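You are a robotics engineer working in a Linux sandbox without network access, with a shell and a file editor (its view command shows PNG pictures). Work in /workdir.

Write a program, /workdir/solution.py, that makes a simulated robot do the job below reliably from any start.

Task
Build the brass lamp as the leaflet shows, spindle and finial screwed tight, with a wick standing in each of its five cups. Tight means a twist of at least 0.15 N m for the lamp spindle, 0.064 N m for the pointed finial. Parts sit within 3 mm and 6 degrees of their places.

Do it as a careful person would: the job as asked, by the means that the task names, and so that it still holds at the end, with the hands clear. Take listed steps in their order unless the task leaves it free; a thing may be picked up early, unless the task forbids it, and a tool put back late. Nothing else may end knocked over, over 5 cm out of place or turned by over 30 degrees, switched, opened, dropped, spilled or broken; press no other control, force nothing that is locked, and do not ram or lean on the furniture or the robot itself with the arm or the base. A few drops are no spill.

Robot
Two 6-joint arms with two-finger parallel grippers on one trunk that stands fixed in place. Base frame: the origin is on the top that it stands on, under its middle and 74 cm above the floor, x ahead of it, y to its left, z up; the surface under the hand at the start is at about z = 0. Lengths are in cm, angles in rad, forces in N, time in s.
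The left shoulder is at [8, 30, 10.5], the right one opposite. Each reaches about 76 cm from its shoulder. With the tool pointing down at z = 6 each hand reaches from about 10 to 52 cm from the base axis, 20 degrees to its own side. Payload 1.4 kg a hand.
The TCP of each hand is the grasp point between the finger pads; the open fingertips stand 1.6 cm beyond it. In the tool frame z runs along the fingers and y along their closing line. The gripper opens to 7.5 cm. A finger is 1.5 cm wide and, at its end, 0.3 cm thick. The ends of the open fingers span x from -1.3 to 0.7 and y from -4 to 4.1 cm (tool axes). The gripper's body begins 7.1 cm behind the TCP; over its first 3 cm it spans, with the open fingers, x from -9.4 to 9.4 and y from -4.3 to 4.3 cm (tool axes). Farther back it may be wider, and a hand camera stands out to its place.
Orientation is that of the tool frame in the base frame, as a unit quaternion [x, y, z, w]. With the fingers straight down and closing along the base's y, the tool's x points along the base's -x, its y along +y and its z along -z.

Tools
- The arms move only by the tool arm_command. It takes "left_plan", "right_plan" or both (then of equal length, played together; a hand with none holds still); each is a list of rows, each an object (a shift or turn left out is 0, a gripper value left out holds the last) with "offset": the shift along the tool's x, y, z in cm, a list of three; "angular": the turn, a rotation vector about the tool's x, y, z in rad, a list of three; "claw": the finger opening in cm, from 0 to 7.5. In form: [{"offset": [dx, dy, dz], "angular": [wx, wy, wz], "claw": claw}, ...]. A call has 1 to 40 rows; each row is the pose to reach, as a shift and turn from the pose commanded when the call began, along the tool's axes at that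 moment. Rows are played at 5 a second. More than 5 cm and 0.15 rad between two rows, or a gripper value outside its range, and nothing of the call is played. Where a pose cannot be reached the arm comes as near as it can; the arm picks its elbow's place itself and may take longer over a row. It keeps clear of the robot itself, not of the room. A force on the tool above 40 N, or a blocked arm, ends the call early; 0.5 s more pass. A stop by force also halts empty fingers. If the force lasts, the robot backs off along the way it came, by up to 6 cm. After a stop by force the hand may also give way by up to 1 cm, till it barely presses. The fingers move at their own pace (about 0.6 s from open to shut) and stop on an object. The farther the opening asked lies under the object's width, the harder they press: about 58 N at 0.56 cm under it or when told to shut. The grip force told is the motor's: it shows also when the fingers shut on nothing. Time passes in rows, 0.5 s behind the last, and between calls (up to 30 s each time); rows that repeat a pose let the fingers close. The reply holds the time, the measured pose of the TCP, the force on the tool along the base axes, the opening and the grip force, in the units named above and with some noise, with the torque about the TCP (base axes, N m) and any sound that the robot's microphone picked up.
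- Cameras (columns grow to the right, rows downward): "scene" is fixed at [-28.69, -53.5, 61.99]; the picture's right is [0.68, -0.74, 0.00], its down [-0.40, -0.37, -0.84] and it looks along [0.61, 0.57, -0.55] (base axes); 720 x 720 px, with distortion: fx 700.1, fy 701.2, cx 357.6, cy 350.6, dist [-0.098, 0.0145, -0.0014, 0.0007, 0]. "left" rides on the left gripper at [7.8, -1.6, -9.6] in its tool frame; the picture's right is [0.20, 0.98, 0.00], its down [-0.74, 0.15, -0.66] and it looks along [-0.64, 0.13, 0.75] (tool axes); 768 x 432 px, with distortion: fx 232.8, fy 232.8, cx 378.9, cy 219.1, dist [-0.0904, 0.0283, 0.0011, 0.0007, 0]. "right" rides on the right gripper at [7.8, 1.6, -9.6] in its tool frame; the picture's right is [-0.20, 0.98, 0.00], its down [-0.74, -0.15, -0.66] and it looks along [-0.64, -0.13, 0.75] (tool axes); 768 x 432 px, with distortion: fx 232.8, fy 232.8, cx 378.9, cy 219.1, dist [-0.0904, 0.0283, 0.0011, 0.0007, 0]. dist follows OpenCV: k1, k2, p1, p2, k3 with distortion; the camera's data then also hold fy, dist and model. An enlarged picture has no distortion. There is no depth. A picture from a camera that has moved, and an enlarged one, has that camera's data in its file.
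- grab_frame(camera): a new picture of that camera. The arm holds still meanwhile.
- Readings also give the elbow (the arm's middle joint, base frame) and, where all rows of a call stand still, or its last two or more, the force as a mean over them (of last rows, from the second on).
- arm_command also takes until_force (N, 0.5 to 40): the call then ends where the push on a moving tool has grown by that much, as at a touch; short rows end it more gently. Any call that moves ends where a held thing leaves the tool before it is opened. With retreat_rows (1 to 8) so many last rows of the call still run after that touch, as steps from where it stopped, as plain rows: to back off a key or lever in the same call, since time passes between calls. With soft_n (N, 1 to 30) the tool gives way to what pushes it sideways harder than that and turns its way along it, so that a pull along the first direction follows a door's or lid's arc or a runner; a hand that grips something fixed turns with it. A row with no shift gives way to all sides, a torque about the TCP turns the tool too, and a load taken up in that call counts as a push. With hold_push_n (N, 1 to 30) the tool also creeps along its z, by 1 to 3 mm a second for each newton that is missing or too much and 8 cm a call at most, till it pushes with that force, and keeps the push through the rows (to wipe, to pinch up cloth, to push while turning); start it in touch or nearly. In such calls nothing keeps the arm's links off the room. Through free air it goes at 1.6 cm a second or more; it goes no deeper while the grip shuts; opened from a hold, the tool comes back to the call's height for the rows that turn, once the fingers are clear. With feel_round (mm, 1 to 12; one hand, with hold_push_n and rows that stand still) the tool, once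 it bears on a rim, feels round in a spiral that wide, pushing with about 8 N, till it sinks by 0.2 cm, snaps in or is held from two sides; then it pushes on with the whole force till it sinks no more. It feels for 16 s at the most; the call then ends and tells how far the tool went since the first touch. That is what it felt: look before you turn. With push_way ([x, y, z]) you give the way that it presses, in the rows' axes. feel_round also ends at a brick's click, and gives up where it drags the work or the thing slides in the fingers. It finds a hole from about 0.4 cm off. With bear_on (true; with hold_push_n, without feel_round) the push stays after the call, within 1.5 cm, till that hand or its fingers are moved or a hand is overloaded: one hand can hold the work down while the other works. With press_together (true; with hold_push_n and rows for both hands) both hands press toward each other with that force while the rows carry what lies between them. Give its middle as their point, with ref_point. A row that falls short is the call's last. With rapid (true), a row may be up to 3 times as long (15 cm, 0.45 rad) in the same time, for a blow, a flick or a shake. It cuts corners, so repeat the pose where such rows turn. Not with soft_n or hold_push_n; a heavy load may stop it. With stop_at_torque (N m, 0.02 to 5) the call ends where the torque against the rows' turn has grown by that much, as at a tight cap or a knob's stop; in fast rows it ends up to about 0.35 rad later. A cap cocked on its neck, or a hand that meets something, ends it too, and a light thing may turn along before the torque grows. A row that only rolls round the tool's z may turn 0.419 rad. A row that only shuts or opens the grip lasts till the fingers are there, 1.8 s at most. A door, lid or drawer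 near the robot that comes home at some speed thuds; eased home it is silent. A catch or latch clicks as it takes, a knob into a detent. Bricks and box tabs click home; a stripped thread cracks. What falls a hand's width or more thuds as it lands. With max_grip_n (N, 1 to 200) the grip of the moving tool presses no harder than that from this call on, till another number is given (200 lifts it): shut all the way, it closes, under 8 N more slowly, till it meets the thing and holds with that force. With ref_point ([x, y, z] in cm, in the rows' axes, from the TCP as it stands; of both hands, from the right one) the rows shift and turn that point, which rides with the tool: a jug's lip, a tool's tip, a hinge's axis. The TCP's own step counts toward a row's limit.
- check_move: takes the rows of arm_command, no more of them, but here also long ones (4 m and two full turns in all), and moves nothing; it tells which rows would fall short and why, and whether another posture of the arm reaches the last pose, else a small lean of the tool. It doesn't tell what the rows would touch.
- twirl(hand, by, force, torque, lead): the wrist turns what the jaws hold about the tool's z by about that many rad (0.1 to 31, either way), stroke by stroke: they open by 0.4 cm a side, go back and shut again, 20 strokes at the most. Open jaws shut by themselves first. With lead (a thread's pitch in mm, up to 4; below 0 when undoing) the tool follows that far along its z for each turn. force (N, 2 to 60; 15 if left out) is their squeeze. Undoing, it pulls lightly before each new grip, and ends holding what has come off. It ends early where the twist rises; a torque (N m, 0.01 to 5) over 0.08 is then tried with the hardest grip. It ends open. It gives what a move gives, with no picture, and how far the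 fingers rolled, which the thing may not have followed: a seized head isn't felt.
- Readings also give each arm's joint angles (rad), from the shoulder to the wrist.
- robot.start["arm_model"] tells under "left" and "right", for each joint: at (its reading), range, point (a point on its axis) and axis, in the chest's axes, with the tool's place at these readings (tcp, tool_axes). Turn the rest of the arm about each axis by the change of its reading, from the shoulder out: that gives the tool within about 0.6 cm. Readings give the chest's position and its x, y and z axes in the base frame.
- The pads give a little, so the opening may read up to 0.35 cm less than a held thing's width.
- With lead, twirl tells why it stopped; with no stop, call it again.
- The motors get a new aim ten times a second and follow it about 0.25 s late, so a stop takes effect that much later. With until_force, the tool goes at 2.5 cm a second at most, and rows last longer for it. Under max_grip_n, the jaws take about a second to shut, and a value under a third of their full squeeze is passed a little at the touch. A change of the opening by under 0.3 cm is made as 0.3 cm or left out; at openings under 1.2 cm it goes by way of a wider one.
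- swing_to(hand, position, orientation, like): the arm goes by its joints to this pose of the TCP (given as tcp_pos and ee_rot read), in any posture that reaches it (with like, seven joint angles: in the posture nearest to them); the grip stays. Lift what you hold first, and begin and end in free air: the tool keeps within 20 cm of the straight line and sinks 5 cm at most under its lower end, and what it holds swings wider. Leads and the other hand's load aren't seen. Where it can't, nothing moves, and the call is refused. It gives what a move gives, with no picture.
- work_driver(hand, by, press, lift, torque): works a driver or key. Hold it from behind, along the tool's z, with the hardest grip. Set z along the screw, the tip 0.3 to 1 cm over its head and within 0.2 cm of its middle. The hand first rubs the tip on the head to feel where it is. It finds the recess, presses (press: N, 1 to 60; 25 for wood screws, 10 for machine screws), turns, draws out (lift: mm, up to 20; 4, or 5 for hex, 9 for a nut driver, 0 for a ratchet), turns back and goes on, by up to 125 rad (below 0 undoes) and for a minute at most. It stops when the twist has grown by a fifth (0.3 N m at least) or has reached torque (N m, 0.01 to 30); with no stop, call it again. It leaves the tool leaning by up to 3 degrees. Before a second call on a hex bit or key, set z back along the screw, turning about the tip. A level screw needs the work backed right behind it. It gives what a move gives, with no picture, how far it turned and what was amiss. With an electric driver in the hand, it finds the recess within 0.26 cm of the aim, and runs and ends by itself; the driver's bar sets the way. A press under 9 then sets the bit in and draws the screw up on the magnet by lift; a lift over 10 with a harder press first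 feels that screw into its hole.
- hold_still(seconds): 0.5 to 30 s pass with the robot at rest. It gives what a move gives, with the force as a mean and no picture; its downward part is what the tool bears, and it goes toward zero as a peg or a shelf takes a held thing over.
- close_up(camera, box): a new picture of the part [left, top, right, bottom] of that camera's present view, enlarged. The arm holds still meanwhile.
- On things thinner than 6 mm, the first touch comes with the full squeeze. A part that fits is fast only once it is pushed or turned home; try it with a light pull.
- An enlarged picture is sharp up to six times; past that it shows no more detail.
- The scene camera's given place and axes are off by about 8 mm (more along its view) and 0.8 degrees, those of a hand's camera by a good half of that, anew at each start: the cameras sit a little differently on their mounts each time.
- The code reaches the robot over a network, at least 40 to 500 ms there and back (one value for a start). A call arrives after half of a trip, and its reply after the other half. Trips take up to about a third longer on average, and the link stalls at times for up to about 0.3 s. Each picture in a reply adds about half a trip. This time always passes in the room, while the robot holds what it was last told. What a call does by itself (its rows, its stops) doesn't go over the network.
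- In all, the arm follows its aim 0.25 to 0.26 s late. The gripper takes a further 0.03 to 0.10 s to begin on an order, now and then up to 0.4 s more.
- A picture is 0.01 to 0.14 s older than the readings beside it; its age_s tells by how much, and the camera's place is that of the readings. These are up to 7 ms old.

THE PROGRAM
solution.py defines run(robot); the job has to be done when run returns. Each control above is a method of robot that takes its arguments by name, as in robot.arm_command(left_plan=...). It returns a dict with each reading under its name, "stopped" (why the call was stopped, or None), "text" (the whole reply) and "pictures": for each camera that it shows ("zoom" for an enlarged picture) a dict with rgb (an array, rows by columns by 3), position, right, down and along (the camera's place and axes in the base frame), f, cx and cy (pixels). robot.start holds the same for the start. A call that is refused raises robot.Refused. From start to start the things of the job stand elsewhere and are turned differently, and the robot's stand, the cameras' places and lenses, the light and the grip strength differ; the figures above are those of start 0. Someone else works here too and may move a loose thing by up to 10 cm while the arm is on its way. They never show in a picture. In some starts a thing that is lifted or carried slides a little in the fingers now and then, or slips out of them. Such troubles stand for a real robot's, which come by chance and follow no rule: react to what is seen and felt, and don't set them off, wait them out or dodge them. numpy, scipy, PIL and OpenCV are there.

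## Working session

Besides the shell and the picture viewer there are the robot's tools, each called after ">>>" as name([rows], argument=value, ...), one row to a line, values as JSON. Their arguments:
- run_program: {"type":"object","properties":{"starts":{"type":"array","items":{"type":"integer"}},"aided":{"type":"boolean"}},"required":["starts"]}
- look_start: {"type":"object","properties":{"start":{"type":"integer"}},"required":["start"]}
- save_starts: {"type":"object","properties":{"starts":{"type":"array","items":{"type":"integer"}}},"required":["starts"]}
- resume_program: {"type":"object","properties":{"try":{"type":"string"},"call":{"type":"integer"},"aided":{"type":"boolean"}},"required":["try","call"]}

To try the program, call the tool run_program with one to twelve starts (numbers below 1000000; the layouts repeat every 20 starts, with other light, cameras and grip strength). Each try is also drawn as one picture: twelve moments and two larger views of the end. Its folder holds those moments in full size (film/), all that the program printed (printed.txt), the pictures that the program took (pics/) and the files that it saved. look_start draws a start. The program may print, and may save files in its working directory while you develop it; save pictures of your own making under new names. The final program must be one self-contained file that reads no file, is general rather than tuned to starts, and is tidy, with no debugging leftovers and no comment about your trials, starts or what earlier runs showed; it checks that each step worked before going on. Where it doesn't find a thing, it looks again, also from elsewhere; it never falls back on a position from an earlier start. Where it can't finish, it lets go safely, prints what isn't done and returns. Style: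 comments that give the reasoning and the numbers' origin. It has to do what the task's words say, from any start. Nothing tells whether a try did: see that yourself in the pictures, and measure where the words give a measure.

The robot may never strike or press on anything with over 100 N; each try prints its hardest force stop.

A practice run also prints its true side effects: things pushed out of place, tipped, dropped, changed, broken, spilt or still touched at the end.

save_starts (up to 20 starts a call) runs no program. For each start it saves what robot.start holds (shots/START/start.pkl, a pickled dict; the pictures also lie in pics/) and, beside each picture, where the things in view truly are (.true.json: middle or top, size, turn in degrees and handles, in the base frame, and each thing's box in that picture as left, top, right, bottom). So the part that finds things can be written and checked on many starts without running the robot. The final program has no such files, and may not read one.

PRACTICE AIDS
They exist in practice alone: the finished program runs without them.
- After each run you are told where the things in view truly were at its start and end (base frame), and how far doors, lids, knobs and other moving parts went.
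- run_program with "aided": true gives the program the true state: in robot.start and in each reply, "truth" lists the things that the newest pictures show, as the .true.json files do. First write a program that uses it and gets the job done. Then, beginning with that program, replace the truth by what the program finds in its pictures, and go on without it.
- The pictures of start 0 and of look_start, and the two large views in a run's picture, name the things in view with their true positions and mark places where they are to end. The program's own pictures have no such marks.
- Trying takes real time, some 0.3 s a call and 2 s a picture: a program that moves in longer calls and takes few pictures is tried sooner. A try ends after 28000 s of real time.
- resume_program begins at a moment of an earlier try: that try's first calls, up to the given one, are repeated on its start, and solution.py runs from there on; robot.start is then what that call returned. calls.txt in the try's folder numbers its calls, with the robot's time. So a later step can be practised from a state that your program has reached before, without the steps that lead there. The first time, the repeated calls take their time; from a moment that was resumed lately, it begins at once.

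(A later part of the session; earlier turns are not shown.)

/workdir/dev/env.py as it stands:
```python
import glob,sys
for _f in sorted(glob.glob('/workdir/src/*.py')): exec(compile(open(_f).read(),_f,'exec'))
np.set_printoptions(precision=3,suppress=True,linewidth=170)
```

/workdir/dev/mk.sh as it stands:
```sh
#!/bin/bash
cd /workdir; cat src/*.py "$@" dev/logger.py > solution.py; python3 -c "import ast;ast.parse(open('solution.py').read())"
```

```bash
cd /workdir; cat src/70_job.py
```

```text
# --------------------------------------------------------------------------- the job
class Thread:
    """A screwed part: the top of the stud that it goes on, how far over its seat it stands when the
    thread begins, the pitch, the twist asked for, and the grip for tightening."""

    def __init__(self, top, run, pitch, twist, grip):
        self.top, self.run, self.pitch, self.twist, self.grip = top, run, pitch, twist, grip


# The pads slip at about 0.0095 N m for each newton of grip, which guards the threads. The whole lamp
# turns on the table from about 0.35 N m on.
THREADS = {SPINDLE: Thread(ROD_TOP, 0.75, 0.125, 0.15, 38.0), FINIAL: Thread(21.3, 0.6, 0.1, 0.064, 20.0)}
RUNNING_GRIP, SNUG = 13.0, 0.07  # N, and the N m that tell that a part has met its seat


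# Where the hand aims on its first and later goes, in cm ahead and to the left. A part that meets the rod
# is pushed ahead by the yielding wrist, so the aim is a little short.
AIMS = [(-0.05, 0.0), (-0.1, 0.0), (-0.15, 0.15), (-0.15, -0.15), (-0.3, 0.0)]


def rod_hidden(arm, thing, G):
    """How much of the rod the oil dish, taken at G, will hide from the hand's camera: it should look between two cups."""
    if thing.shape is not OIL_DISH:
        return 0.0
    points = np.array([0.7 * flat(a) - z * UP for a in np.arange(6) * np.pi / 3 for z in (1.5, 2.0, 2.5, 3.0)])
    return OIL_DISH.hides((inverse(thing.pose) @ G @ arm.mount())[:3, 3], points).mean()


class Job(Eyes):
    def __init__(self, robot):
        super().__init__(robot)
        self.to_do, self.part = list(ALL_PARTS), None

    def entry(self, part):
        """The point, in the foot's frame, where a part's underside first meets the lamp."""
        if part.shape is WICK:
            return part.place + (CUP_RIM - CUP_FLOOR) * UP
        return (THREADS[part.shape].top if part.shape in THREADS else ROD_TOP) * UP

    def marks(self, part):
        """The things of the lamp that a part is aimed by."""
        if part.shape is WICK:
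            return [t for t in self.lamp() if t.shape is OIL_DISH]
        rod_only, last = self.lamp()[1:2], self.lamp()[-1:]
        # The oil dish hides the rod's top, so the part under it has to tell the height.
        return last if part.shape is FINIAL else rod_only + last if part.shape is OIL_DISH else rod_only

    def poses_at_lamp(self, part, hold, heading, slant):
        """The poses that a hand needs room for to put a part on the lamp."""
        entry = apply(self.foot, self.entry(part))
        swings = [carrying(hold, entry, heading + turn) for turn in (0.9, -0.9) if part.shape in THREADS]
        return swings + [carrying(hold, place, heading, slant) for place in (apply(self.foot, part.place), entry + 3.0 * UP)]

    def fetch(self, part):
        """Picks up a loose thing for a place on the lamp, such that it can be brought there. Gives the arm."""
        kind, goal = part.shape, apply(self.foot, self.entry(part))
        # The farther the hand leans, the lower it can go before its body meets the rod's top.
        best_tilt = (0.8 if part.place[2] < 6 or kind in THREADS else 0.6) - 0.2 * abs(self.whim)
        tilts = {arm: self.tilts_for(arm, kind, goal) for arm in (self.left, self.right)}
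        for _ in range(6):
            things = sorted((t for t in self.loose if t.shape is kind), key=lambda t: norm(t.place[:2] - goal[:2]))
            if not things:
                raise Trouble("the %s is not found" % kind.name)
            for wider, choice, thing in itertools.product((1.6, 1.0), (0, 1), (t for t in things if t.upright)):
                arm = self.arms_for(thing.place)[choice]
                if choice and norm(thing.place - self.other(arm).base) < 15:  # right under the other arm
                    continue
                grasps = self.grasps(arm, thing, tilts[arm], kind.width + wider,
                                     lambda G: -1.5 * abs(tilt_of(G) - best_tilt) - 2.0 * rod_hidden(arm, thing, G))
                if grasps:
                    hold = inverse(grasps[0]) @ thing.pose
                    stance = self.stance(arm, kind, hold, goal, 0.0) or (arm.bearing(goal), 0.0)
                    self.attempt(self.watch, arm, [grasps[0], shifted(grasps[0], HOVER * UP)] + self.poses_at_lamp(part, hold, *stance))
                    self.pick(arm, thing, grasps, kind.width + wider)
                    return arm
            # Both arms reach the table before the lamp.
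            self.rearrange(things[0], things[0].place if tilts[self.arms_for(things[0].place)[0]] else self.foot[:3, 3] - [13, 0, 0])
        raise Trouble("there is no way to take the %s" % kind.name)

    def bring(self, arm, part):
        """Carries the held thing to 3 cm over where it enters. Gives the hand's stance there."""
        entry = apply(self.foot, self.entry(part))
        # A wick that is let go leaning by a few degrees rights itself.
        stance = self.stance(arm, part.shape, arm.held.pose, entry, 0.3, (0.0, 0.06, 0.12) if part.shape is WICK else (0.0, 0.03))
        if stance is None:
            raise Trouble("the %s cannot be brought to its place as it is held" % part.shape.name)
        self.travel(arm, carrying(arm.held.pose, entry + 3.0 * UP, *stance))
        self.watch(arm, self.poses_at_lamp(part, arm.held.pose, *stance))
        self.check_hold(arm)
        return stance

    def line_up(self, arm, part, stance, aside):
        """Brings the held thing to 4 mm over where it enters, or aside of that. Gives the point in the arm's own measure."""
        entry = self.entry(part) + self.foot[:3, :3].T @ rot(stance[0] * UP) @ [*aside, 0]
        self.correct(arm, carrying(arm.held.pose, apply(self.foot, entry) + 1.2 * UP, *stance))
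        top = self.aim(arm, entry, self.marks(part))
        self.correct(arm, carrying(arm.held.pose, top + 0.6 * UP, *stance))
        for _ in range(2):
            self.trim(arm, arm.held.place, top + 0.4 * UP)
            top = self.aim(arm, entry, self.marks(part))
            self.note("off", apply(arm.pose, arm.held.place) - top, lean(arm.pose @ arm.held.pose))
            if norm((apply(arm.pose, arm.held.place) - top)[:2]) < 0.17:
                break
        return top

    def lower(self, arm, place, make_up=0.0):
        self.steer(arm, arm.held.place, line(apply(arm.goal, arm.held.place), place), make_up)

    def sink(self, arm, place):
        """Friction may stop the joints short, so a part that is still in line is lowered once more."""
        miss = apply(arm.pose, arm.held.place) - place
        if miss[2] > 0.15 and norm(miss[:2]) < 0.22:
            self.note("sink", miss)
            self.lower(arm, place, 0.8)

    def enter(self, arm, part, top):
        """Gets the held part's hole half a centimetre down over the rod or stud. Tells whether it is there.

        The hole is found from 1.5 mm off only, so the hand feels round in a spiral, 2.5 mm too low for
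        a part that has not found it; the arm's springiness makes that a push of about 4 N."""
        rows = np.arange(26)
        radius, depth = np.interp(rows, [1, 16, 21, 25], [0, 0.22, 0.22, 0]), np.interp(rows, [0, 3, 18, 25], [0.0, 0.2, 0.3, 0.5])
        spiral = top + np.c_[radius * np.cos(rows * np.pi / 4), radius * np.sin(rows * np.pi / 4), -depth]
        self.steer(arm, arm.held.place, line(apply(arm.goal, arm.held.place), top + 0.15 * UP) + list(spiral), 0.35)
        self.sink(arm, spiral[-1])
        top[:2] = self.aim(arm, self.entry(part), self.marks(part))[:2]  # the top itself is hidden now
        off = apply(arm.pose, arm.held.place) - top
        self.note("spiral", off, lean(arm.pose @ arm.held.pose), arm.force)
        top[:2] += 0.7 * off[:2]  # a part that is on the rod tells its place better than the pictures do
        return norm(off[:2]) < 0.3 and off[2] < -0.2 and lean(arm.pose @ arm.held.pose) < 6

    def stack(self, arm, part, stance, top):
        """Slides a part down the rod, as far as the hand has room; it slides the rest by itself."""
        if not self.enter(arm, part, top):
            return False
        self.lower(arm, top - 1.1 * UP)
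        if self.check_hold(arm) > 0.35:  # something pushes it back into the fingers
            return False

        def at(z):
            return carrying(arm.held.pose, np.r_[top[:2], z], *stance)
        space, low = self.space(arm, part.shape.width + 1.6, loaded=False), part.place[2] + top[2] - ROD_TOP + 0.15
        while space.least([at(low)]) < 0.5 and low < top[2] - 1.2:
            low += 0.2
        self.attempt(lambda: self.move(arm, at(low), speed=4.0, until_force=12.0))
        self.note("low", low - part.place[2], apply(arm.pose, arm.held.place) - apply(arm.goal, arm.held.place), arm.force)
        pose = arm.pose @ arm.held.pose
        if part.shape is OIL_DISH:  # the lamp's frame turns with the only part that is not round
            self.foot = frame(self.foot[:3, 3], rot(np.arctan2(pose[1, 0], pose[0, 0]) * UP))
        return pose[2, 3] < top[2] - 0.8

    def start_thread(self, arm, part, stance, top):
        """Sets a part on its stud, and makes the first turn under a light push so that the thread catches."""
        thread = THREADS[part.shape]
        if not self.enter(arm, part, top):
            return False
        self.lower(arm, top - (thread.top - part.place[2] - thread.run + 0.4) * UP)
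        seat = self.aim(arm, part.place, self.lamp()[-1:])
        off = apply(arm.pose, arm.held.place) - seat
        self.note("entered", off)
        if off[2] > thread.run + 0.15 or norm(off[:2]) > 0.22:
            return False
        space = self.space(arm, loaded=False)
        turns = [turned(arm.goal, -angle * UP, top) for angle in np.arange(0.1, 0.85, 0.1)]
        turns = list(itertools.takewhile(lambda T: space.least([T]) > 0.25, turns))
        if turns:
            self.attempt(self.move, arm, *turns)
        return True

    def stand_wick(self, arm, part, stance, top):
        """The fingertips do not fit into a cup beside the wick, so they stop just over its rim."""
        room = apply(arm.pose, FINGERTIP)[:, 2].min() - apply(arm.pose, arm.held.place)[2]
        depth = min(room, CUP_RIM - CUP_FLOOR) - 0.08
        self.lower(arm, top - depth * UP, 0.35)
        self.sink(arm, top - depth * UP)
        off = apply(arm.pose, arm.held.place) - self.aim(arm, self.entry(part), self.marks(part))
        self.note("wick", off, depth)
        return norm(off[:2]) < 0.23 and off[2] < 0.25 - depth

    def lift_off(self, arm, top):
        """Takes the held part straight up, to 1.5 cm over a point."""
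        self.withdraw(arm, max(top[2] + 1.5 - apply(arm.goal, arm.held.place)[2], 0.1) * UP)

    def holder(self, part):
        """The arm that holds a thing for this place, if one does."""
        return next((arm for arm in (self.left, self.right) if arm.held and arm.held.shape is part.shape and not self.lost(arm)), None)

    def at_entry(self, arm, part):
        place, entry = apply(arm.pose, arm.held.place), apply(self.foot, self.entry(part))
        return arm.held.shape is part.shape and norm((place - entry)[:2]) < 1.5 and place[2] < entry[2] + 1.5

    def put_on(self, part):
        arm = self.worker = self.holder(part) or self.fetch(part)
        stance = self.bring(arm, part)
        fit_in = self.stand_wick if part.shape is WICK else self.start_thread if part.shape in THREADS else self.stack
        for aside in [(-0.03, 0.0)] * 5 if part.shape is WICK else AIMS:
            top = self.line_up(arm, part, stance, aside)
            if fit_in(arm, part, stance, top):
                break
            self.note("BLOCKED", part.shape.name)
            self.lift_off(arm, top)
            self.check_hold(arm)
        else:
            raise Trouble("the %s does not go into its place" % part.shape.name)
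        self.let_go(arm, 1.0 if part.shape is WICK else 1.4)
        self.built.append(part)
        self.retreat(arm)

    def locate(self, part, heights=(0.0,), turned_by=(0.0,)):
        """Looks for a part of the lamp, from other places too if need be; see inspect."""
        arms = [self.worker] + [arm for arm in [self.other(self.worker)] if arm.watching and part.place[2] > 13]
        for look in range(3):
            if look:
                arms = [(self.worker, self.other(self.worker))[look - 1]]
                self.view_lamp(arms[0], part)
            for above in heights:
                found = self.inspect(arms, part, above, turned_by)
                self.note("seated", part.shape.name, found)
                if found and found[1][2] < max(heights) + 0.3 and norm(found[1][:2]) < (0.4 if part.shape is WICK else 0.3) and found[2] < 6:
                    return found
        raise Gone(part)

    def sweep(self, arm, kind, place, tilt):
        """The headings between which the hand can swing round a part on the lamp, the higher first."""
        space, middle, ends = self.own_space(arm, kind.width + 1.2), arm.bearing(place), []
        for way in (1, -1):
            turn = 0.0
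            while turn < 1.1 and space.least([grip_pose(kind, place + z * UP, middle + way * (turn + 0.1), tilt) for z in (0.25, 0.9)]) > 0.3:
                turn += 0.05
            ends.append(middle + way * turn)
        return ends

    def stroke(self, arm, kind, place, tilt, headings, grip, twist, advance):
        """Grips at the first heading and swings round the part's axis toward the second, so that the part
        turns clockwise, and lets go. Tells whether the turn was ended by a twist of the given size."""
        def arc(first, last, drop):
            # A short swing is made as slowly as 20 rows make it, so that it stops close to the twist asked.
            return [grip_pose(kind, place - w * drop * UP, first + w * (last - first), tilt) for w in np.linspace(0, 1, 21)[1:]]
        back = arc(headings[0] + wrap(heading_of(arm.goal) - headings[0]), headings[0], 0.0)
        arm.bias = np.zeros(6)
        self.move(arm, *back)
        self.trim(arm, PAD, apply(back[-1], PAD), 0.18)
        self.jaws(arm, 0.0, grip)
        try:
            if abs(arm.gap - kind.width) > 0.5:
                raise Trouble("the %s is not between the fingers" % kind.name)
            self.play(arm, self.postures(arm, arc(*headings, advance)), stop_at_torque=twist)
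        except Stopped as stop:
            if "torque" not in str(stop):
                raise
            return True
        finally:
            self.note("stroke", grip, np.degrees(wrap(headings[0] - heading_of(arm.pose))), arm.pose[:3, 3] - back[-1][:3, 3], arm.force, arm.torque[2], arm.gap)
            self.jaws(arm, kind.width + 1.1)
        return False

    def straddle(self, arm, part, gap):
        """Puts the open fingers on both sides of a part that stands gap over its seat. Gives the seat
        in the arm's own measure, the tilt at which the hand swings widest, and the ends of that swing."""
        kind, seat = part.shape, apply(self.foot, part.place)
        tilt = max(np.radians([38, 42, 46, 50, 54]), key=lambda tilt: -np.diff(self.sweep(arm, kind, seat, tilt))[0] - abs(tilt - 0.8))
        high, low = self.sweep(arm, kind, seat, tilt)
        middle = (high + low) / 2
        self.note("sweep", np.degrees([tilt, high, low]))
        self.watch(arm, [grip_pose(kind, seat, heading, tilt) for heading in (high, low, middle)])
        self.jaws(arm, kind.width + 1.6, 200)
        self.travel(arm, grip_pose(kind, seat + (gap + 1.0) * UP - 3.5 * flat(middle), middle, tilt))
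        for back in (1.0, 0.0):
            found = self.inspect([arm, self.other(arm)], part, gap)
            if found is None:
                raise Trouble("the %s is not seen on its thread" % kind.name)
            self.correct(arm, grip_pose(kind, found[0] - back * flat(middle), middle, tilt))
        return found[0] - gap * UP, tilt, high, low

    def screw(self, part):
        """Screws a part that stands on its stud down, and tightens it. The wrist cannot point straight down
        at this height, so the leaning hand swings round the part, stroke by stroke."""
        arm, kind, thread = self.worker, part.shape, THREADS[part.shape]
        gap = max(self.locate(part, (thread.run, thread.run / 2, 0.0))[1][2], 0.0)
        seat, tilt, high, low = self.straddle(arm, part, gap)
        advance = thread.pitch * (high - low) / (2 * np.pi)
        for _ in range(12):
            was_down, snug = gap < 0.1, False
            for _ in range(6):
                push = 0.2 if gap > thread.run - 0.05 else 0.0  # till the thread has caught
                snug = self.stroke(arm, kind, seat + gap * UP, tilt, (high, low), RUNNING_GRIP, SNUG, advance + push)
                if snug:
                    break
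                gap = max(gap - advance, 0.0)
            found = self.inspect([self.other(arm)], part, gap)
            self.note("gap", gap, found)
            gap = gap if found is None else max(found[1][2], 0.0)
            if gap < 0.15 and (snug or was_down):
                break
        else:
            raise Trouble("the %s does not run down its thread" % kind.name)
        # Three strokes running have to meet half as much again as the twist asked for.
        middle, met = (high + low) / 2, 0
        for _ in range(12):
            met = met + 1 if self.stroke(arm, kind, seat, tilt, (middle + 0.25, middle - 0.25), thread.grip, 1.5 * thread.twist, 0.02) else 0
            if met == 3:
                self.note("tight", kind.name)
                return self.retreat(arm)
        raise Trouble("the %s does not get tight" % kind.name)

    def free_hands(self, part):
        """After a trouble: empties the hands safely and takes them clear. Gives where a part was lost, if one was."""
        lost_at = None
        for arm in sorted((self.left, self.right), key=lambda arm: arm.held is None):
            if arm.held:
                if self.lost(arm):
                    if self.at_entry(arm, part):
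                        self.built.append(part)  # it may well be in its place; the next look tells
                    lost_at = apply(arm.pose, arm.held.place)
                    self.let_go(arm)
                    self.retreat(arm)
                    continue
                if self.at_entry(arm, part):
                    self.lift_off(arm, apply(self.foot, self.entry(part)))
                self.retreat(arm)
                self.set_down(arm, arm.base + 28 * flat(0.0))
            elif self.space(arm).least([arm.goal]) < 1.5:
                self.jaws(arm, min(arm.gap + 1.0, 7.5))
                self.retreat(arm)
        return lost_at

    def recover(self, trouble, part):
        """Gets back to a known room and, unless only the lamp was moved, to empty hands."""
        hint, holder = None, self.holder(part)
        if self.astray:
            if holder and self.at_entry(holder, part):
                self.lift_off(holder, apply(self.foot, self.entry(part)))
            self.find_lamp()
            if holder and isinstance(trouble, LampGone):
                return
        if isinstance(trouble, Gone):
            hint = apply(self.foot, part.place) if trouble.thing is part else trouble.thing.place
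        lost_at = self.free_hands(part)
        if isinstance(trouble, Gone):
            (self.built if trouble.thing is part else self.loose).remove(trouble.thing)
        self.search(hint if lost_at is None else lost_at)

    def mount(self, part):
        """Gets a part into its place on the lamp and makes sure of it, through whatever troubles come."""
        self.part, self.whim, trouble = part, 0.0, None
        for _ in range(10):
            try:
                if trouble:
                    self.recover(trouble, part)
                if part not in self.built:
                    self.put_on(part)
                if part.shape in THREADS:
                    self.screw(part)
                # Tightening may have turned the dish; it looks the same every 72 degrees.
                return self.locate(part, turned_by=np.radians([0, -24, 24]) if part.shape in THREADS else (0.0,))
            except Trouble as new:
                self.note("TROUBLE", new)
                trouble, self.whim = new, self.chance.uniform(-0.6, 0.6)
        raise trouble

    def build(self):
        self.survey()
        self.note("SURVEYED", len(self.loose))
        for kind in STACK + [SPINDLE, FINIAL]:
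            self.mount(Thing(kind, frame(self.seat() * UP)))
            self.to_do.remove(kind)
        floor = next(t for t in self.built if t.shape is OIL_DISH).place[2] + CUP_FLOOR
        # The farthest cup comes first, so that no hand has to reach over a wick.
        wicks = [Thing(WICK, frame([*cup, floor])) for cup in sorted(CUPS, key=lambda cup: -norm(apply(self.foot, [*cup, 0]) - self.right.base))]
        for wick in wicks:
            self.mount(wick)
            self.to_do.remove(WICK)
        for wick in wicks[:-1]:  # a later one may have upset an earlier one
            self.to_do.append(WICK)
            self.mount(wick)
            self.to_do.remove(WICK)
        self.note("DONE")

    def leave(self):
        """Empties the hands, if need be, and takes them clear of the lamp."""
        for _ in range(3 if self.leaflet is not None else 0):
            try:
                if self.part is not None:
                    self.free_hands(self.part)
                if self.astray:
                    self.stand_back()
                for arm in (self.right, self.left):
                    self.park(arm)
                return
            except Trouble as trouble:
                print("Not clear yet, because %s." % trouble)


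def run(robot):
    job = Job(robot)
    try:
        job.build()
    except Trouble as trouble:
        print("Stopped, because %s. Not in place: %s." % (trouble, ", ".join(kind.name for kind in job.to_do)))
    finally:
        job.leave()
```

```bash
cd /workdir; export OMP_NUM_THREADS=1; dev/mk.sh; (time python3 dev/t24.py 021_start40) 2>&1 | tail -15 | cut -c1-250
```

```text
           ~~~~~~~~~~~^^^^^^^^
  File "/workdir/src/40_bench.py", line 78, in travel
    self.check_lamp()
    ~~~~~~~~~~~~~~~^^
  File "/workdir/src/40_bench.py", line 65, in check_lamp
    view = among_things(self.look(arm))
                        ~~~~~~~~~^^^^^
  File "/workdir/src/30_motion.py", line 178, in look
    picture = self.call("grab_frame", camera=arm.side)["pictures"][arm.side]
              ~~~~~~~~~~~~~~~~~~~~~~~~~~~~~~~~~~~~~~~~~~~~~~~~~~~~^^^^^^^^^^
KeyError: 'right'

real	0m29.493s
user	0m27.724s
sys	0m0.342s
```

```bash
cd /workdir; export OMP_NUM_THREADS=1; cat dev/t11.py | head -60; (time timeout 500 python3 dev/t11.py 1) 2>&1 | tail -8 | cut -c1-250
```

```text
exec(open('/workdir/dev/env.py').read())
import time,json,traceback
exec(open('/workdir/dev/fake.py').read())
KINDS={k.name:k for k in ALL_PARTS}
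def layout(n):
    import pickle
    T={}
    L=[t for f in glob.glob(f'/workdir/shots/{n}/pics/*.true.json') for t in (lambda j:j if isinstance(j,list) else j.get('things',j))(json.load(open(f)))]
    for f in glob.glob(f'/workdir/runs/01[34]_start{n}/log.pkl'): L+=[t for l in pickle.load(open(f,'rb')) for t in l[2].get('truth') or []]
    for t in L: T.setdefault((t['name'],tuple(np.round(np.array(t['centre'][:2])/1.5))),t)
    return list(T.values())
class J(Job):
    def survey(s):
        for t in layout(s.n):
            P=frame([*t['centre'][:2],0],rot(np.radians(t['yaw'])*UP))
            if t['name']=='red tray':
                y=(t['yaw']+45)%90-45; s.trays.append(Thing(TRAY,frame(P[:3,3],rot(np.radians(y)*UP))))
            elif t['name']=='lamp foot': s.foot=P
            elif t['name'] in KINDS and not any(u.shape is KINDS[t['name']] and norm(u.place[:2]-P[:2,3])<2 for u in s.loose): s.loose.append(Thing(KINDS[t['name']],shifted(P,.4*UP)))
        s.leaflet=frame([max(t.place[0] for t in s.trays+[Thing(None,s.foot)])+13.5,3,0])
        for a in(s.left,s.right): s.play(a,[a.joints_for(T) for T in spaced([a.goal,frame(a.base+[18,3*a.sign,21],tool_axes(0,.55))],10)])
    def let_go(s,arm,w=1.6):
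        s.last=Thing(arm.held.shape,arm.pose@arm.held.pose); super().let_go(arm,w)
    def search(s,*a):
        t=getattr(s,'last',None)
        if t and t.place[2]<2 and t.shape in s.missing(): s.loose.append(Thing(t.shape,frame(s.floor_at(t.place[:2])))); s.out.append('put %s'%t.place[:2].round())
    def check_round(s,*a): pass
    def check_lamp(s): s.checks=getattr(s,"checks",0)+1
    def check_place(s,*a): pass
    def check_hold(s,*a): return 0
    def aim(s,arm,target,marks):
        if abs(target[2]-s.seat())<.01 and s.seat()>16 and arm.held.shape is not WICK: arm.held.pose=inverse(arm.pose)@frame(apply(s.foot,target)+.6*UP)
        return apply(s.foot,target)
    def inspect(s,arms,part,above=0,yaws=0): return apply(s.foot,part.place)+above*UP,np.array([0,0,above]),0
    def look(s,*a): pass
    def jaws(s,arm,o,f=None):
        super().jaws(arm,o,f)
        if o==0: s.robot.gap[arm.side]=arm.gap=2.5 if arm.goal[2,3]>15 else arm.gap-1.6
    def stroke(s,arm,kind,place,tilt,headings,grip,twist,advance):
        s.k=getattr(s,'k',0)+1
        if s.k%8==1: super().stroke(arm,kind,place,tilt,headings,grip,twist,advance)
        return grip>15
    def note(s,*w):
        if w[0] in('grasp',): s.out.append('%s %d/%d'%(w[1][:4],*w[2]))
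        if w[0]=='sweep': s.out.append('sweep t%d %d'%(w[1][0],w[1][1]-w[1][2]))
        if w[0]=='watch': s.out.append('W')
        if w[0]=='low': s.out.append('(%.1f)'%w[1])
        if w[0] in('TROUBLE','REARRANGE','BLOCKED'): s.out.append('%s %s'%w[:2])
    def bring(s,arm,part):
        h=super().bring(arm,part)
        if arm.held.shape is WICK: s.out.append('>%s%d'%(arm.side[0],np.degrees(h[0])))
        return h
for n in map(int,sys.argv[1:]):
    r=Fake(n,globals()); t=time.time(); j=J(r); j.n=n; j.out=[]
    try: j.build()
    except Trouble as e: j.out.append('FAIL %s'%e)
    print(n,'%.0fs sim %.0f checks %d'%(time.time()-t,r.t,j.checks),' '.join(j.out),flush=True)
1 34s sim 656 checks 51 W drip 8/42 (4.8) bell -77/46 (1.6) vase -19/34 (2.1) flut -30/34 (0.2) W wide 40/34 (0.2) lotu -12/34 (0.2) W five 0/42 (0.2) W lamp -21/46 sweep t46 126 W poin 30/38 sweep t54 120 W ghee -69/34 >l-36 W ghee -17/38 >r37 ghee 

real	0m34.450s
user	0m33.686s
sys	0m0.055s
```

```bash
cd /workdir; export OMP_NUM_THREADS=1; cat dev/t24.py; python3 dev/t24.py 021_start40 2>&1 | cut -c1-200 | head -40
```

```text
# replays a run's survey call by call
import sys,resource,time; sys.path.insert(0,'/workdir/dev'); from off import *
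globals().update(build(os.environ.get('SRC','/workdir/src')))
def replayer(run):
    log,S,start,files=data(run)
    class R:
        class Refused(Exception): pass
        def __init__(s):
            s.start=start; s.i=0
            for c,p in start['pictures'].items(): p['rgb']=np.zeros((432,768,3),np.uint8)
        def __getattr__(s,name):
            def f(**k):
                n,_,r,p=log[s.i]; assert n==name,(s.i,n,name); kk=sum(len(l[3]) for l in log[:s.i]); s.i+=1; r=dict(r); r['pictures']={}
                for c,q in p.items(): r['pictures'][c]=dict(q,rgb=cv2.imread(files[kk])[:,:,::-1]); kk+=1
                return r
            return f
    return Job(R())
if __name__=='__main__':
  j=replayer(sys.argv[1]); f=j.fit_part
  def g(views,kind,place,starts,give=0.0):
    r=f(views,kind,place,starts,give)
    if kind is WICK: print(j.robot.i,place,round(r[0],2),None if r[1] is None else r[1][:3,3])
    return r
  j.fit_part=g; a=j.adjust
  def adj(v,r):
    fit=a(v,r); print('adjust',r,round(fit.share,2),len(j.loose),j.right.errors[12:18],j.foot[:2,3],j.trays[1].place); return fit
  j.adjust=adj; j.berth=5.0
  j.take_stock(); print(resource.getrusage(0).ru_maxrss//1024)
adjust (14, 10, 6, 4, 3) 0.74 0 [ 0.66 -0.73 -0.43  0.02 -0.02  0.  ] [25.28  0.11] [ 28.68 -22.95   0.  ]
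36 [ 21.52 -17.92   0.4 ] 0.81 [ 21.19 -18.48   0.4 ]
36 [ 21.2 -13.    0.4] 0.77 [ 20.8  -13.46   0.4 ]
36 [ 22.  -23.    0.4] 0.76 [ 21.57 -23.51   0.4 ]
36 [ 22.4 -28.2   0.4] 0.79 [ 22.02 -28.54   0.4 ]
36 [ 22.8 -33.2   0.4] 0.81 [ 22.48 -33.58   0.4 ]
adjust (4, 3) 0.85 11 [ 0.45 -0.17 -0.79  0.03 -0.03 -0.02] [25.77  0.47] [ 28.8  -22.73   0.  ]
Traceback (most recent call last):
  File "/workdir/dev/t24.py", line 28, in <module>
    j.take_stock(); print(resource.getrusage(0).ru_maxrss//1024)
    ~~~~~~~~~~~~^^
  File "/workdir/src/50_survey.py", line 303, in take_stock
    views += self.varied_looks(arm, quarters + [lamp] * 4, own)
             ~~~~~~~~~~~~~~~~~^^^^^^^^^^^^^^^^^^^^^^^^^^^^^^^^^
  File "/workdir/src/50_survey.py", line 273, in varied_looks
    if self.attempt(self.go_to_first, arm, self.viewpoints(arm, points, (8, 26), (10, 26), wish, tilts=(0.1, 0.85))):
       ~~~~~~~~~~~~^^^^^^^^^^^^^^^^^^^^^^^^^^^^^^^^^^^^^^^^^^^^^^^^^^^^^^^^^^^^^^^^^^^^^^^^^^^^^^^^^^^^^^^^^^^^^^^^^
  File "/workdir/src/30_motion.py", line 67, in attempt
    step(*arguments)
    ~~~~^^^^^^^^^^^^
  File "/workdir/src/40_bench.py", line 131, in go_to_first
    return self.travel(arm, T)
           ~~~~~~~~~~~^^^^^^^^
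  File "/workdir/src/40_bench.py", line 78, in travel
    self.check_lamp()
    ~~~~~~~~~~~~~~~^^
  File "/workdir/src/40_bench.py", line 65, in check_lamp
    view = among_things(self.look(arm))
                        ~~~~~~~~~^^^^^
  File "/workdir/src/30_motion.py", line 178, in look
    picture = self.call("grab_frame", camera=arm.side)["pictures"][arm.side]
              ~~~~~~~~~~~~~~~~~~~~~~~~~~~~~~~~~~~~~~~~~~~~~~~~~~~~^^^^^^^^^^
KeyError: 'right'
```

>>> run_program(starts=[30,38,40,41,42,43,44,45], aided=true)

```text
start 30: the program ran to its end; ended at 2109 s after 1053 calls; force stops 0; side effects: none; picture: runs/022_start30/film.png
truly, at the start (base frame, cm): lamp foot middle [34.9, 11.9, 9.2], turned -6.0 degrees; drip dish middle [35.5, 41.9, 1.2], turned -90.0 degrees; bell piece middle [25.5, 27.5, 1.5], turned -90.0 degrees; vase piece middle [37.5, 27.0, 2.0], turned -90.0 degrees; fluted ball middle [24.7, 43.5, 1.4], turned -90.0 degrees; wide ring middle [25.3, 35.5, 1.0], turned -90.0 degrees; lotus piece middle [33.0, 32.3, 1.5], turned -90.0 degrees; five-cup oil dish middle [34.2, -19.4, 1.1], turned -95.0 degrees; ghee wick middle [24.9, -2.8, 1.9], turned 85.0 degrees; ghee wick middle [24.4, -7.8, 1.9], turned 85.0 degrees; ghee wick middle [24.0, -12.7, 1.9], turned 85.0 degrees; ghee wick middle [23.6, -17.7, 1.9], turned 85.0 degrees; ghee wick middle [23.2, -22.7, 1.9], turned 85.0 degrees; lamp spindle middle [38.4, -5.4, 2.6], turned 85.0 degrees; pointed finial middle [31.9, -4.9, 2.4], turned 85.0 degrees; red tray middle [31.5, 35.5, 0.6], turned -90.0 degrees
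truly, at the end (base frame, cm): lamp foot middle [34.9, 11.9, 9.2], turned -6.0 degrees; drip dish middle [34.9, 11.9, 4.0], turned -122.0 degrees; bell piece middle [34.9, 11.9, 5.9], turned -163.0 degrees; vase piece middle [34.9, 12.0, 8.6], turned -118.0 degrees; fluted ball middle [35.0, 11.9, 11.2], turned -172.0 degrees; wide ring middle [35.0, 11.9, 12.8], turned -93.0 degrees; lotus piece middle [34.9, 11.9, 14.5], turned -131.0 degrees; five-cup oil dish middle [35.2, 12.4, 16.3], turned -28.0 degrees; ghee wick middle [37.3, 16.5, 17.8], turned 122.0 degrees; ghee wick middle [40.1, 11.0, 17.8], turned 129.0 degrees; ghee wick middle [31.3, 15.6, 17.8], turned 150.0 degrees; ghee wick middle [35.6, 6.7, 17.8], turned 147.0 degrees; ghee wick middle [30.3, 9.5, 17.8], turned 170.0 degrees; lamp spindle middle [34.9, 11.9, 19.1], turned 58.0 degrees; pointed finial middle [34.9, 11.9, 22.4], turned 111.0 degrees; red tray middle [31.5, 35.5, 0.6], turned -90.0 degrees
398 702s BLOCKED five-cup oil dish
411 724s BLOCKED five-cup oil dish
423 745s BLOCKED five-cup oil dish
477 836s BLOCKED lamp spindle
490 858s BLOCKED lamp spindle
503 879s BLOCKED lamp spindle
516 900s BLOCKED lamp spindle
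529 921s BLOCKED lamp spindle
531 924s TROUBLE the lamp spindle does not go into its place
537 933s DOWN lamp spindle [15.95  0.96  2.1 ] 46.00 0.40
557 968s FOUND lamp spindle [16.3   1.43  2.12] 0.30
1047 2088s DONE
calls 1053 sim 2109 real 4241 cpu 168

start 38: the program ran to its end; ended at 1605 s after 907 calls; force stops 0; side effects: none; picture: runs/022_start38/film.png
truly, at the start (base frame, cm): lamp foot middle [23.7, 12.1, 9.2], turned 88.0 degrees; drip dish middle [35.8, 43.0, 1.2], turned -93.0 degrees; bell piece middle [25.0, 29.1, 1.5], turned -93.0 degrees; vase piece middle [36.9, 27.9, 2.0], turned -93.0 degrees; fluted ball middle [25.1, 45.1, 1.4], turned -93.0 degrees; wide ring middle [25.3, 37.1, 1.0], turned -93.0 degrees; lotus piece middle [32.8, 33.5, 1.5], turned -93.0 degrees; five-cup oil dish middle [34.3, -19.2, 1.1], turned -95.0 degrees; ghee wick middle [24.9, -2.6, 1.9], turned 85.0 degrees; ghee wick middle [24.5, -7.6, 1.9], turned 85.0 degrees; ghee wick middle [24.1, -12.6, 1.9], turned 85.0 degrees; ghee wick middle [23.7, -17.6, 1.9], turned 85.0 degrees; ghee wick middle [23.3, -22.6, 1.9], turned 85.0 degrees; lamp spindle middle [38.4, -5.2, 2.6], turned 85.0 degrees; pointed finial middle [31.9, -4.7, 2.4], turned 85.0 degrees; red tray middle [31.4, 36.7, 0.6], turned -93.0 degrees
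truly, at the end (base frame, cm): lamp foot middle [23.6, 12.1, 9.2], turned 87.0 degrees; drip dish middle [23.6, 12.1, 4.0], turned -138.0 degrees; bell piece middle [23.6, 12.1, 5.9], turned 176.0 degrees; vase piece middle [23.6, 12.1, 8.6], turned -137.0 degrees; fluted ball middle [23.7, 12.1, 11.2], turned 179.0 degrees; wide ring middle [23.7, 12.1, 12.8], turned -124.0 degrees; lotus piece middle [23.6, 12.2, 14.5], turned -148.0 degrees; five-cup oil dish middle [23.9, 12.5, 16.3], turned -40.0 degrees; ghee wick middle [26.8, 16.2, 17.8], turned 87.0 degrees; ghee wick middle [20.8, 16.5, 17.8], turned 90.0 degrees; ghee wick middle [28.4, 10.1, 17.8], turned 79.0 degrees; ghee wick middle [18.6, 10.7, 17.8], turned 147.0 degrees; ghee wick middle [23.3, 6.9, 17.8], turned 180.0 degrees; lamp spindle middle [23.6, 12.1, 19.1], turned 90.0 degrees; pointed finial middle [23.6, 12.1, 22.4], turned 112.0 degrees; red tray middle [31.4, 36.8, 0.6], turned -93.0 degrees
901 1590s DONE
calls 907 sim 1605 real 4019 cpu 151

start 40: the program ran to its end; ended at 1624 s after 955 calls; force stops 0; side effects: none; picture: runs/022_start40/film.png
truly, at the start (base frame, cm): lamp foot middle [27.5, 1.4, 9.2], turned 82.0 degrees; drip dish middle [36.7, 34.6, 1.2], turned -95.0 degrees; bell piece middle [25.4, 21.2, 1.5], turned -95.0 degrees; vase piece middle [37.3, 19.6, 2.0], turned -95.0 degrees; fluted ball middle [26.1, 37.2, 1.4], turned -95.0 degrees; wide ring middle [25.9, 29.2, 1.0], turned -95.0 degrees; lotus piece middle [33.3, 25.3, 1.5], turned -95.0 degrees; five-cup oil dish middle [34.9, -27.2, 1.1], turned -85.0 degrees; ghee wick middle [22.9, -12.3, 1.9], turned 95.0 degrees; ghee wick middle [23.4, -17.3, 1.9], turned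 95.0 degrees; ghee wick middle [24.6, -32.2, 1.9], turned 95.0 degrees; lamp spindle middle [36.7, -12.7, 2.6], turned 95.0 degrees; pointed finial middle [30.2, -13.2, 2.4], turned 95.0 degrees; red tray middle [32.1, 28.6, 0.6], turned -95.0 degrees; red tray middle [30.9, -21.7, 0.6], turned -85.0 degrees; lamp leaflet middle [58.7, 7.7, 13.3], turned -92.0 degrees
truly, at the end (base frame, cm): lamp foot middle [27.4, 1.5, 9.2], turned 82.0 degrees; drip dish middle [27.4, 1.4, 4.0], turned -148.0 degrees; bell piece middle [27.4, 1.5, 5.9], turned -74.0 degrees; vase piece middle [27.4, 1.5, 8.6], turned -132.0 degrees; fluted ball middle [27.4, 1.5, 11.2], turned -179.0 degrees; wide ring middle [27.5, 1.5, 12.8], turned -103.0 degrees; lotus piece middle [27.4, 1.5, 14.5], turned -143.0 degrees; five-cup oil dish middle [27.7, 1.9, 16.3], turned -37.0 degrees; ghee wick middle [30.4, 5.7, 17.8], turned 116.0 degrees; ghee wick middle [32.2, -0.3, 17.8], turned 151.0 degrees; ghee wick middle [24.2, 5.7, 17.8], turned 165.0 degrees; ghee wick middle [27.2, -3.7, 17.8], turned -173.0 degrees; ghee wick middle [22.3, 0.0, 17.8], turned -146.0 degrees; lamp spindle middle [27.4, 1.5, 19.1], turned 117.0 degrees; pointed finial middle [27.4, 1.5, 22.4], turned 115.0 degrees; red tray middle [32.1, 28.6, 0.6], turned -95.0 degrees
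251 376s TROUBLE the fluted ball is not where it should be
269 400s FOUND fluted ball [27.94 32.9   1.38] 3.20
592 996s STOP arm_command stopped in row 6 (right hand): the held thing left the tool; the commanded pose is now the
592 996s TROUBLE stopped in row 6 (right hand): the held thing left the tool; the commanded pose is now the measured one
610 1018s FOUND pointed finial [ 29.14 -13.03   2.39] 0.72
949 1609s DONE
calls 955 sim 1624 real 3872 cpu 158

start 41: the program ran to its end; ended at 1507 s after 903 calls; force stops 0; side effects: none; picture: runs/022_start41/film.png
truly, at the start (base frame, cm): lamp foot middle [34.5, 2.9, 9.2], turned -86.0 degrees; drip dish middle [34.2, 34.1, 1.2], turned -90.0 degrees; bell piece middle [24.3, 19.6, 1.5], turned -90.0 degrees; vase piece middle [36.3, 19.1, 2.0], turned -90.0 degrees; fluted ball middle [23.4, 35.6, 1.4], turned -90.0 degrees; wide ring middle [24.1, 27.6, 1.0], turned -90.0 degrees; lotus piece middle [31.8, 24.4, 1.5], turned -90.0 degrees; five-cup oil dish middle [34.9, -29.5, 1.1], turned -84.0 degrees; ghee wick middle [22.7, -14.8, 1.9], turned 96.0 degrees; ghee wick middle [23.7, -24.8, 1.9], turned 96.0 degrees; ghee wick middle [24.1, -29.7, 1.9], turned 96.0 degrees; ghee wick middle [24.6, -34.7, 1.9], turned 96.0 degrees; lamp spindle middle [36.5, -15.0, 2.6], turned 96.0 degrees; pointed finial middle [30.0, -15.6, 2.4], turned 96.0 degrees; red tray middle [30.3, 27.6, 0.6], turned -90.0 degrees; red tray middle [30.8, -24.1, 0.6], turned -84.0 degrees
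truly, at the end (base frame, cm): lamp foot middle [34.4, 2.9, 9.2], turned -86.0 degrees; drip dish middle [34.4, 2.8, 4.0], turned -148.0 degrees; bell piece middle [34.4, 2.9, 5.9], turned -55.0 degrees; vase piece middle [34.5, 2.9, 8.6], turned -118.0 degrees; fluted ball middle [34.4, 2.9, 11.2], turned 156.0 degrees; wide ring middle [34.4, 3.0, 12.8], turned 172.0 degrees; lotus piece middle [34.4, 3.0, 14.5], turned -124.0 degrees; five-cup oil dish middle [34.7, 3.3, 16.3], turned -37.0 degrees; ghee wick middle [37.4, 7.1, 17.8], turned 130.0 degrees; ghee wick middle [39.2, 1.1, 17.8], turned 167.0 degrees; ghee wick middle [31.4, 7.0, 17.8], turned -176.0 degrees; ghee wick middle [34.2, -2.4, 17.8], turned -171.0 degrees; ghee wick middle [29.3, 1.2, 17.8], turned -146.0 degrees; lamp spindle middle [34.4, 2.9, 19.1], turned 145.0 degrees; pointed finial middle [34.4, 2.9, 22.4], turned 118.0 degrees; red tray middle [30.3, 27.6, 0.6], turned -90.0 degrees
897 1495s DONE
calls 903 sim 1507 real 3497 cpu 139

start 42: the program ran to its end; ended at 1811 s after 958 calls; force stops 0; side effects: none; picture: runs/022_start42/film.png
truly, at the start (base frame, cm): lamp foot middle [24.6, 7.5, 9.2], turned -4.0 degrees; drip dish middle [35.8, 37.8, 1.2], turned -93.0 degrees; bell piece middle [25.0, 24.0, 1.5], turned -93.0 degrees; vase piece middle [37.0, 22.8, 2.0], turned -93.0 degrees; fluted ball middle [25.1, 40.0, 1.4], turned -93.0 degrees; wide ring middle [25.3, 32.0, 1.0], turned -93.0 degrees; lotus piece middle [32.8, 28.3, 1.5], turned -93.0 degrees; five-cup oil dish middle [33.2, -25.2, 1.1], turned -96.0 degrees; ghee wick middle [24.0, -8.4, 1.9], turned 84.0 degrees; ghee wick middle [23.6, -13.4, 1.9], turned 84.0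 degrees; ghee wick middle [23.1, -18.4, 1.9], turned 84.0 degrees; ghee wick middle [22.1, -28.3, 1.9], turned 84.0 degrees; lamp spindle middle [37.5, -11.2, 2.6], turned 84.0 degrees; pointed finial middle [31.1, -10.6, 2.4], turned 84.0 degrees; red tray middle [31.5, 31.6, 0.6], turned -93.0 degrees; red tray middle [30.2, -19.1, 0.6], turned -96.0 degrees
truly, at the end (base frame, cm): lamp foot middle [24.5, 7.5, 9.2], turned -4.0 degrees; drip dish middle [24.5, 7.6, 4.0], turned -149.0 degrees; bell piece middle [24.5, 7.6, 5.9], turned -78.0 degrees; vase piece middle [24.5, 7.5, 8.6], turned -134.0 degrees; fluted ball middle [24.5, 7.5, 11.2], turned 175.0 degrees; wide ring middle [24.6, 7.6, 12.8], turned -105.0 degrees; lotus piece middle [24.5, 7.6, 14.5], turned -143.0 degrees; five-cup oil dish middle [24.7, 8.1, 16.3], turned -21.0 degrees; ghee wick middle [26.2, 12.6, 17.8], turned 110.0 degrees; ghee wick middle [29.6, 7.2, 17.8], turned 111.0 degrees; ghee wick middle [20.5, 10.8, 17.8], turned 157.0 degrees; ghee wick middle [25.9, 2.6, 17.8], turned 169.0 degrees; ghee wick middle [20.1, 4.6, 17.8], turned -153.0 degrees; lamp spindle middle [24.5, 7.5, 19.1], turned 96.0 degrees; pointed finial middle [24.5, 7.5, 22.4], turned 112.0 degrees; red tray middle [31.5, 31.6, 0.6], turned -93.0 degrees
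274 459s BLOCKED fluted ball
445 723s BLOCKED lamp spindle
610 1146s BLOCKED pointed finial
952 1792s DONE
calls 958 sim 1811 real 3994 cpu 139

start 43: the program ran to its end; ended at 2173 s after 1126 calls; force stops 0; side effects: none; picture: runs/022_start43/film.png
truly, at the start (base frame, cm): lamp foot middle [33.3, 1.9, 9.2], turned 37.0 degrees; drip dish middle [33.8, 34.3, 1.2], turned -88.0 degrees; bell piece middle [24.4, 19.5, 1.5], turned -88.0 degrees; vase piece middle [36.4, 19.5, 2.0], turned -88.0 degrees; fluted ball middle [23.0, 35.5, 1.4], turned -88.0 degrees; wide ring middle [23.9, 27.5, 1.0], turned -88.0 degrees; lotus piece middle [31.7, 24.6, 1.5], turned -88.0 degrees; five-cup oil dish middle [35.5, -30.3, 1.1], turned -86.0 degrees; ghee wick middle [23.6, -15.4, 1.9], turned 94.0 degrees; ghee wick middle [24.0, -20.3, 1.9], turned 94.0 degrees; ghee wick middle [24.4, -25.3, 1.9], turned 94.0 degrees; ghee wick middle [24.8, -30.3, 1.9], turned 94.0 degrees; ghee wick middle [25.2, -35.3, 1.9], turned 94.0 degrees; lamp spindle middle [37.4, -15.8, 2.6], turned 94.0 degrees; pointed finial middle [30.9, -16.3, 2.4], turned 94.0 degrees; red tray middle [31.6, -24.8, 0.6], turned -86.0 degrees
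truly, at the end (base frame, cm): lamp foot middle [23.9, 5.0, 9.2], turned 34.0 degrees; drip dish middle [23.8, 4.9, 4.0], turned -150.0 degrees; bell piece middle [23.8, 5.0, 5.9], turned -64.0 degrees; vase piece middle [23.9, 5.0, 8.6], turned -135.0 degrees; fluted ball middle [23.9, 5.0, 11.2], turned -110.0 degrees; wide ring middle [23.9, 5.0, 12.8], turned 177.0 degrees; lotus piece middle [23.9, 5.1, 14.5], turned -131.0 degrees; five-cup oil dish middle [24.1, 5.5, 16.3], turned -25.0 degrees; ghee wick middle [26.0, 9.9, 17.8], turned 118.0 degrees; ghee wick middle [20.1, 8.6, 17.8], turned 164.0 degrees; ghee wick middle [28.9, 4.4, 17.8], turned -169.0 degrees; ghee wick middle [19.3, 2.6, 17.8], turned -150.0 degrees; ghee wick middle [24.9, -0.1, 17.8], turned -153.0 degrees; lamp spindle middle [23.9, 5.0, 19.1], turned -180.0 degrees; pointed finial middle [23.9, 5.0, 22.4], turned 148.0 degrees; red tray middle [30.1, 27.7, 0.6], turned -88.0 degrees
481 817s TROUBLE the lamp is not where it was
509 860s LAMP [24.65  4.72  0.  ] 0.64
531 895s BLOCKED lamp spindle
544 916s BLOCKED lamp spindle
557 938s BLOCKED lamp spindle
574 964s BLOCKED lamp spindle
590 988s BLOCKED lamp spindle
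592 992s TROUBLE the lamp spindle does not go into its place
600 1002s TROUBLE the lamp is not where it was
628 1043s LAMP [24.7   4.72  0.  ] 0.66
651 1080s BLOCKED lamp spindle
1120 2153s DONE
calls 1126 sim 2173 real 4612 cpu 167

start 44: the program ran to its end; ended at 1588 s after 925 calls; force stops 0; side effects: none; picture: runs/022_start44/film.png
truly, at the start (base frame, cm): lamp foot middle [36.9, 3.0, 9.2], turned 147.0 degrees; drip dish middle [33.4, 36.7, 1.2], turned -78.0 degrees; bell piece middle [26.5, 20.5, 1.5], turned -78.0 degrees; vase piece middle [38.4, 22.5, 2.0], turned -78.0 degrees; fluted ball middle [22.5, 36.0, 1.4], turned -78.0 degrees; wide ring middle [24.7, 28.3, 1.0], turned -78.0 degrees; lotus piece middle [32.9, 26.7, 1.5], turned -78.0 degrees; five-cup oil dish middle [35.3, -31.6, 1.1], turned -95.0 degrees; ghee wick middle [25.9, -14.9, 1.9], turned 85.0 degrees; ghee wick middle [25.1, -24.9, 1.9], turned 85.0 degrees; ghee wick middle [24.7, -29.9, 1.9], turned 85.0 degrees; ghee wick middle [24.2, -34.8, 1.9], turned 85.0 degrees; lamp spindle middle [39.5, -17.6, 2.6], turned 85.0 degrees; pointed finial middle [33.0, -17.0, 2.4], turned 85.0 degrees; red tray middle [32.3, -25.5, 0.6], turned -95.0 degrees; red tray middle [30.8, 29.6, 0.6], turned -78.0 degrees
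truly, at the end (base frame, cm): lamp foot middle [36.8, 3.0, 9.2], turned 147.0 degrees; drip dish middle [36.8, 2.9, 4.0], turned -133.0 degrees; bell piece middle [36.9, 3.0, 5.9], turned -46.0 degrees; vase piece middle [36.9, 3.0, 8.6], turned -105.0 degrees; fluted ball middle [36.9, 3.0, 11.2], turned -92.0 degrees; wide ring middle [36.8, 3.0, 12.8], turned -164.0 degrees; lotus piece middle [36.9, 3.0, 14.5], turned -115.0 degrees; five-cup oil dish middle [37.1, 3.4, 16.3], turned -47.0 degrees; ghee wick middle [40.4, 6.6, 17.8], turned 118.0 degrees; ghee wick middle [34.5, 7.7, 17.8], turned 139.0 degrees; ghee wick middle [41.2, 0.4, 17.8], turned 161.0 degrees; ghee wick middle [31.7, 2.4, 17.8], turned -173.0 degrees; ghee wick middle [35.7, -2.3, 17.8], turned -169.0 degrees; lamp spindle middle [36.8, 3.0, 19.1], turned 147.0 degrees; pointed finial middle [36.8, 3.0, 22.4], turned 111.0 degrees; red tray middle [30.8, 29.6, 0.6], turned -78.0 degrees
161 250s BLOCKED drip dish
919 1577s DONE
calls 925 sim 1588 real 3761 cpu 136

start 45: the program ran to its end; ended at 1391 s after 874 calls; force stops 0; side effects: none; picture: runs/022_start45/film.png
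truly, at the start (base frame, cm): lamp foot middle [27.9, -4.3, 9.2], turned 101.0 degrees; drip dish middle [37.1, 30.2, 1.2], turned -91.0 degrees; bell piece middle [26.9, 15.8, 1.5], turned -91.0 degrees; vase piece middle [38.9, 15.2, 2.0], turned -91.0 degrees; fluted ball middle [26.3, 31.8, 1.4], turned -91.0 degrees; wide ring middle [26.8, 23.8, 1.0], turned -91.0 degrees; lotus piece middle [34.5, 20.5, 1.5], turned -91.0 degrees; five-cup oil dish middle [34.9, -33.1, 1.1], turned -85.0 degrees; ghee wick middle [22.9, -18.2, 1.9], turned 95.0 degrees; ghee wick middle [23.4, -23.2, 1.9], turned 95.0 degrees; ghee wick middle [23.8, -28.2, 1.9], turned 95.0 degrees; ghee wick middle [24.2, -33.1, 1.9], turned 95.0 degrees; ghee wick middle [24.6, -38.1, 1.9], turned 95.0 degrees; lamp spindle middle [36.7, -18.6, 2.6], turned 95.0 degrees; pointed finial middle [30.2, -19.1, 2.4], turned 95.0 degrees; red tray middle [33.0, 23.8, 0.6], turned -91.0 degrees
truly, at the end (base frame, cm): lamp foot middle [27.8, -4.3, 9.2], turned 101.0 degrees; drip dish middle [27.8, -4.3, 4.0], turned -150.0 degrees; bell piece middle [27.8, -4.3, 5.9], turned -79.0 degrees; vase piece middle [27.9, -4.3, 8.6], turned -127.0 degrees; fluted ball middle [27.9, -4.3, 11.2], turned -119.0 degrees; wide ring middle [27.8, -4.3, 12.8], turned -146.0 degrees; lotus piece middle [27.9, -4.3, 14.5], turned -132.0 degrees; five-cup oil dish middle [28.2, -4.0, 16.3], turned -44.0 degrees; ghee wick middle [31.4, -0.7, 17.8], turned 132.0 degrees; ghee wick middle [25.4, 0.2, 17.8], turned 161.0 degrees; ghee wick middle [32.5, -6.6, 17.8], turned -174.0 degrees; ghee wick middle [22.7, -5.3, 17.8], turned -152.0 degrees; ghee wick middle [27.1, -9.5, 17.8], turned -164.0 degrees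; lamp spindle middle [27.8, -4.3, 19.1], turned 146.0 degrees; pointed finial middle [27.8, -4.3, 22.4], turned 128.0 degrees; red tray middle [31.0, -27.6, 0.6], turned -85.0 degrees
868 1380s DONE
calls 874 sim 1391 real 3344 cpu 135
```

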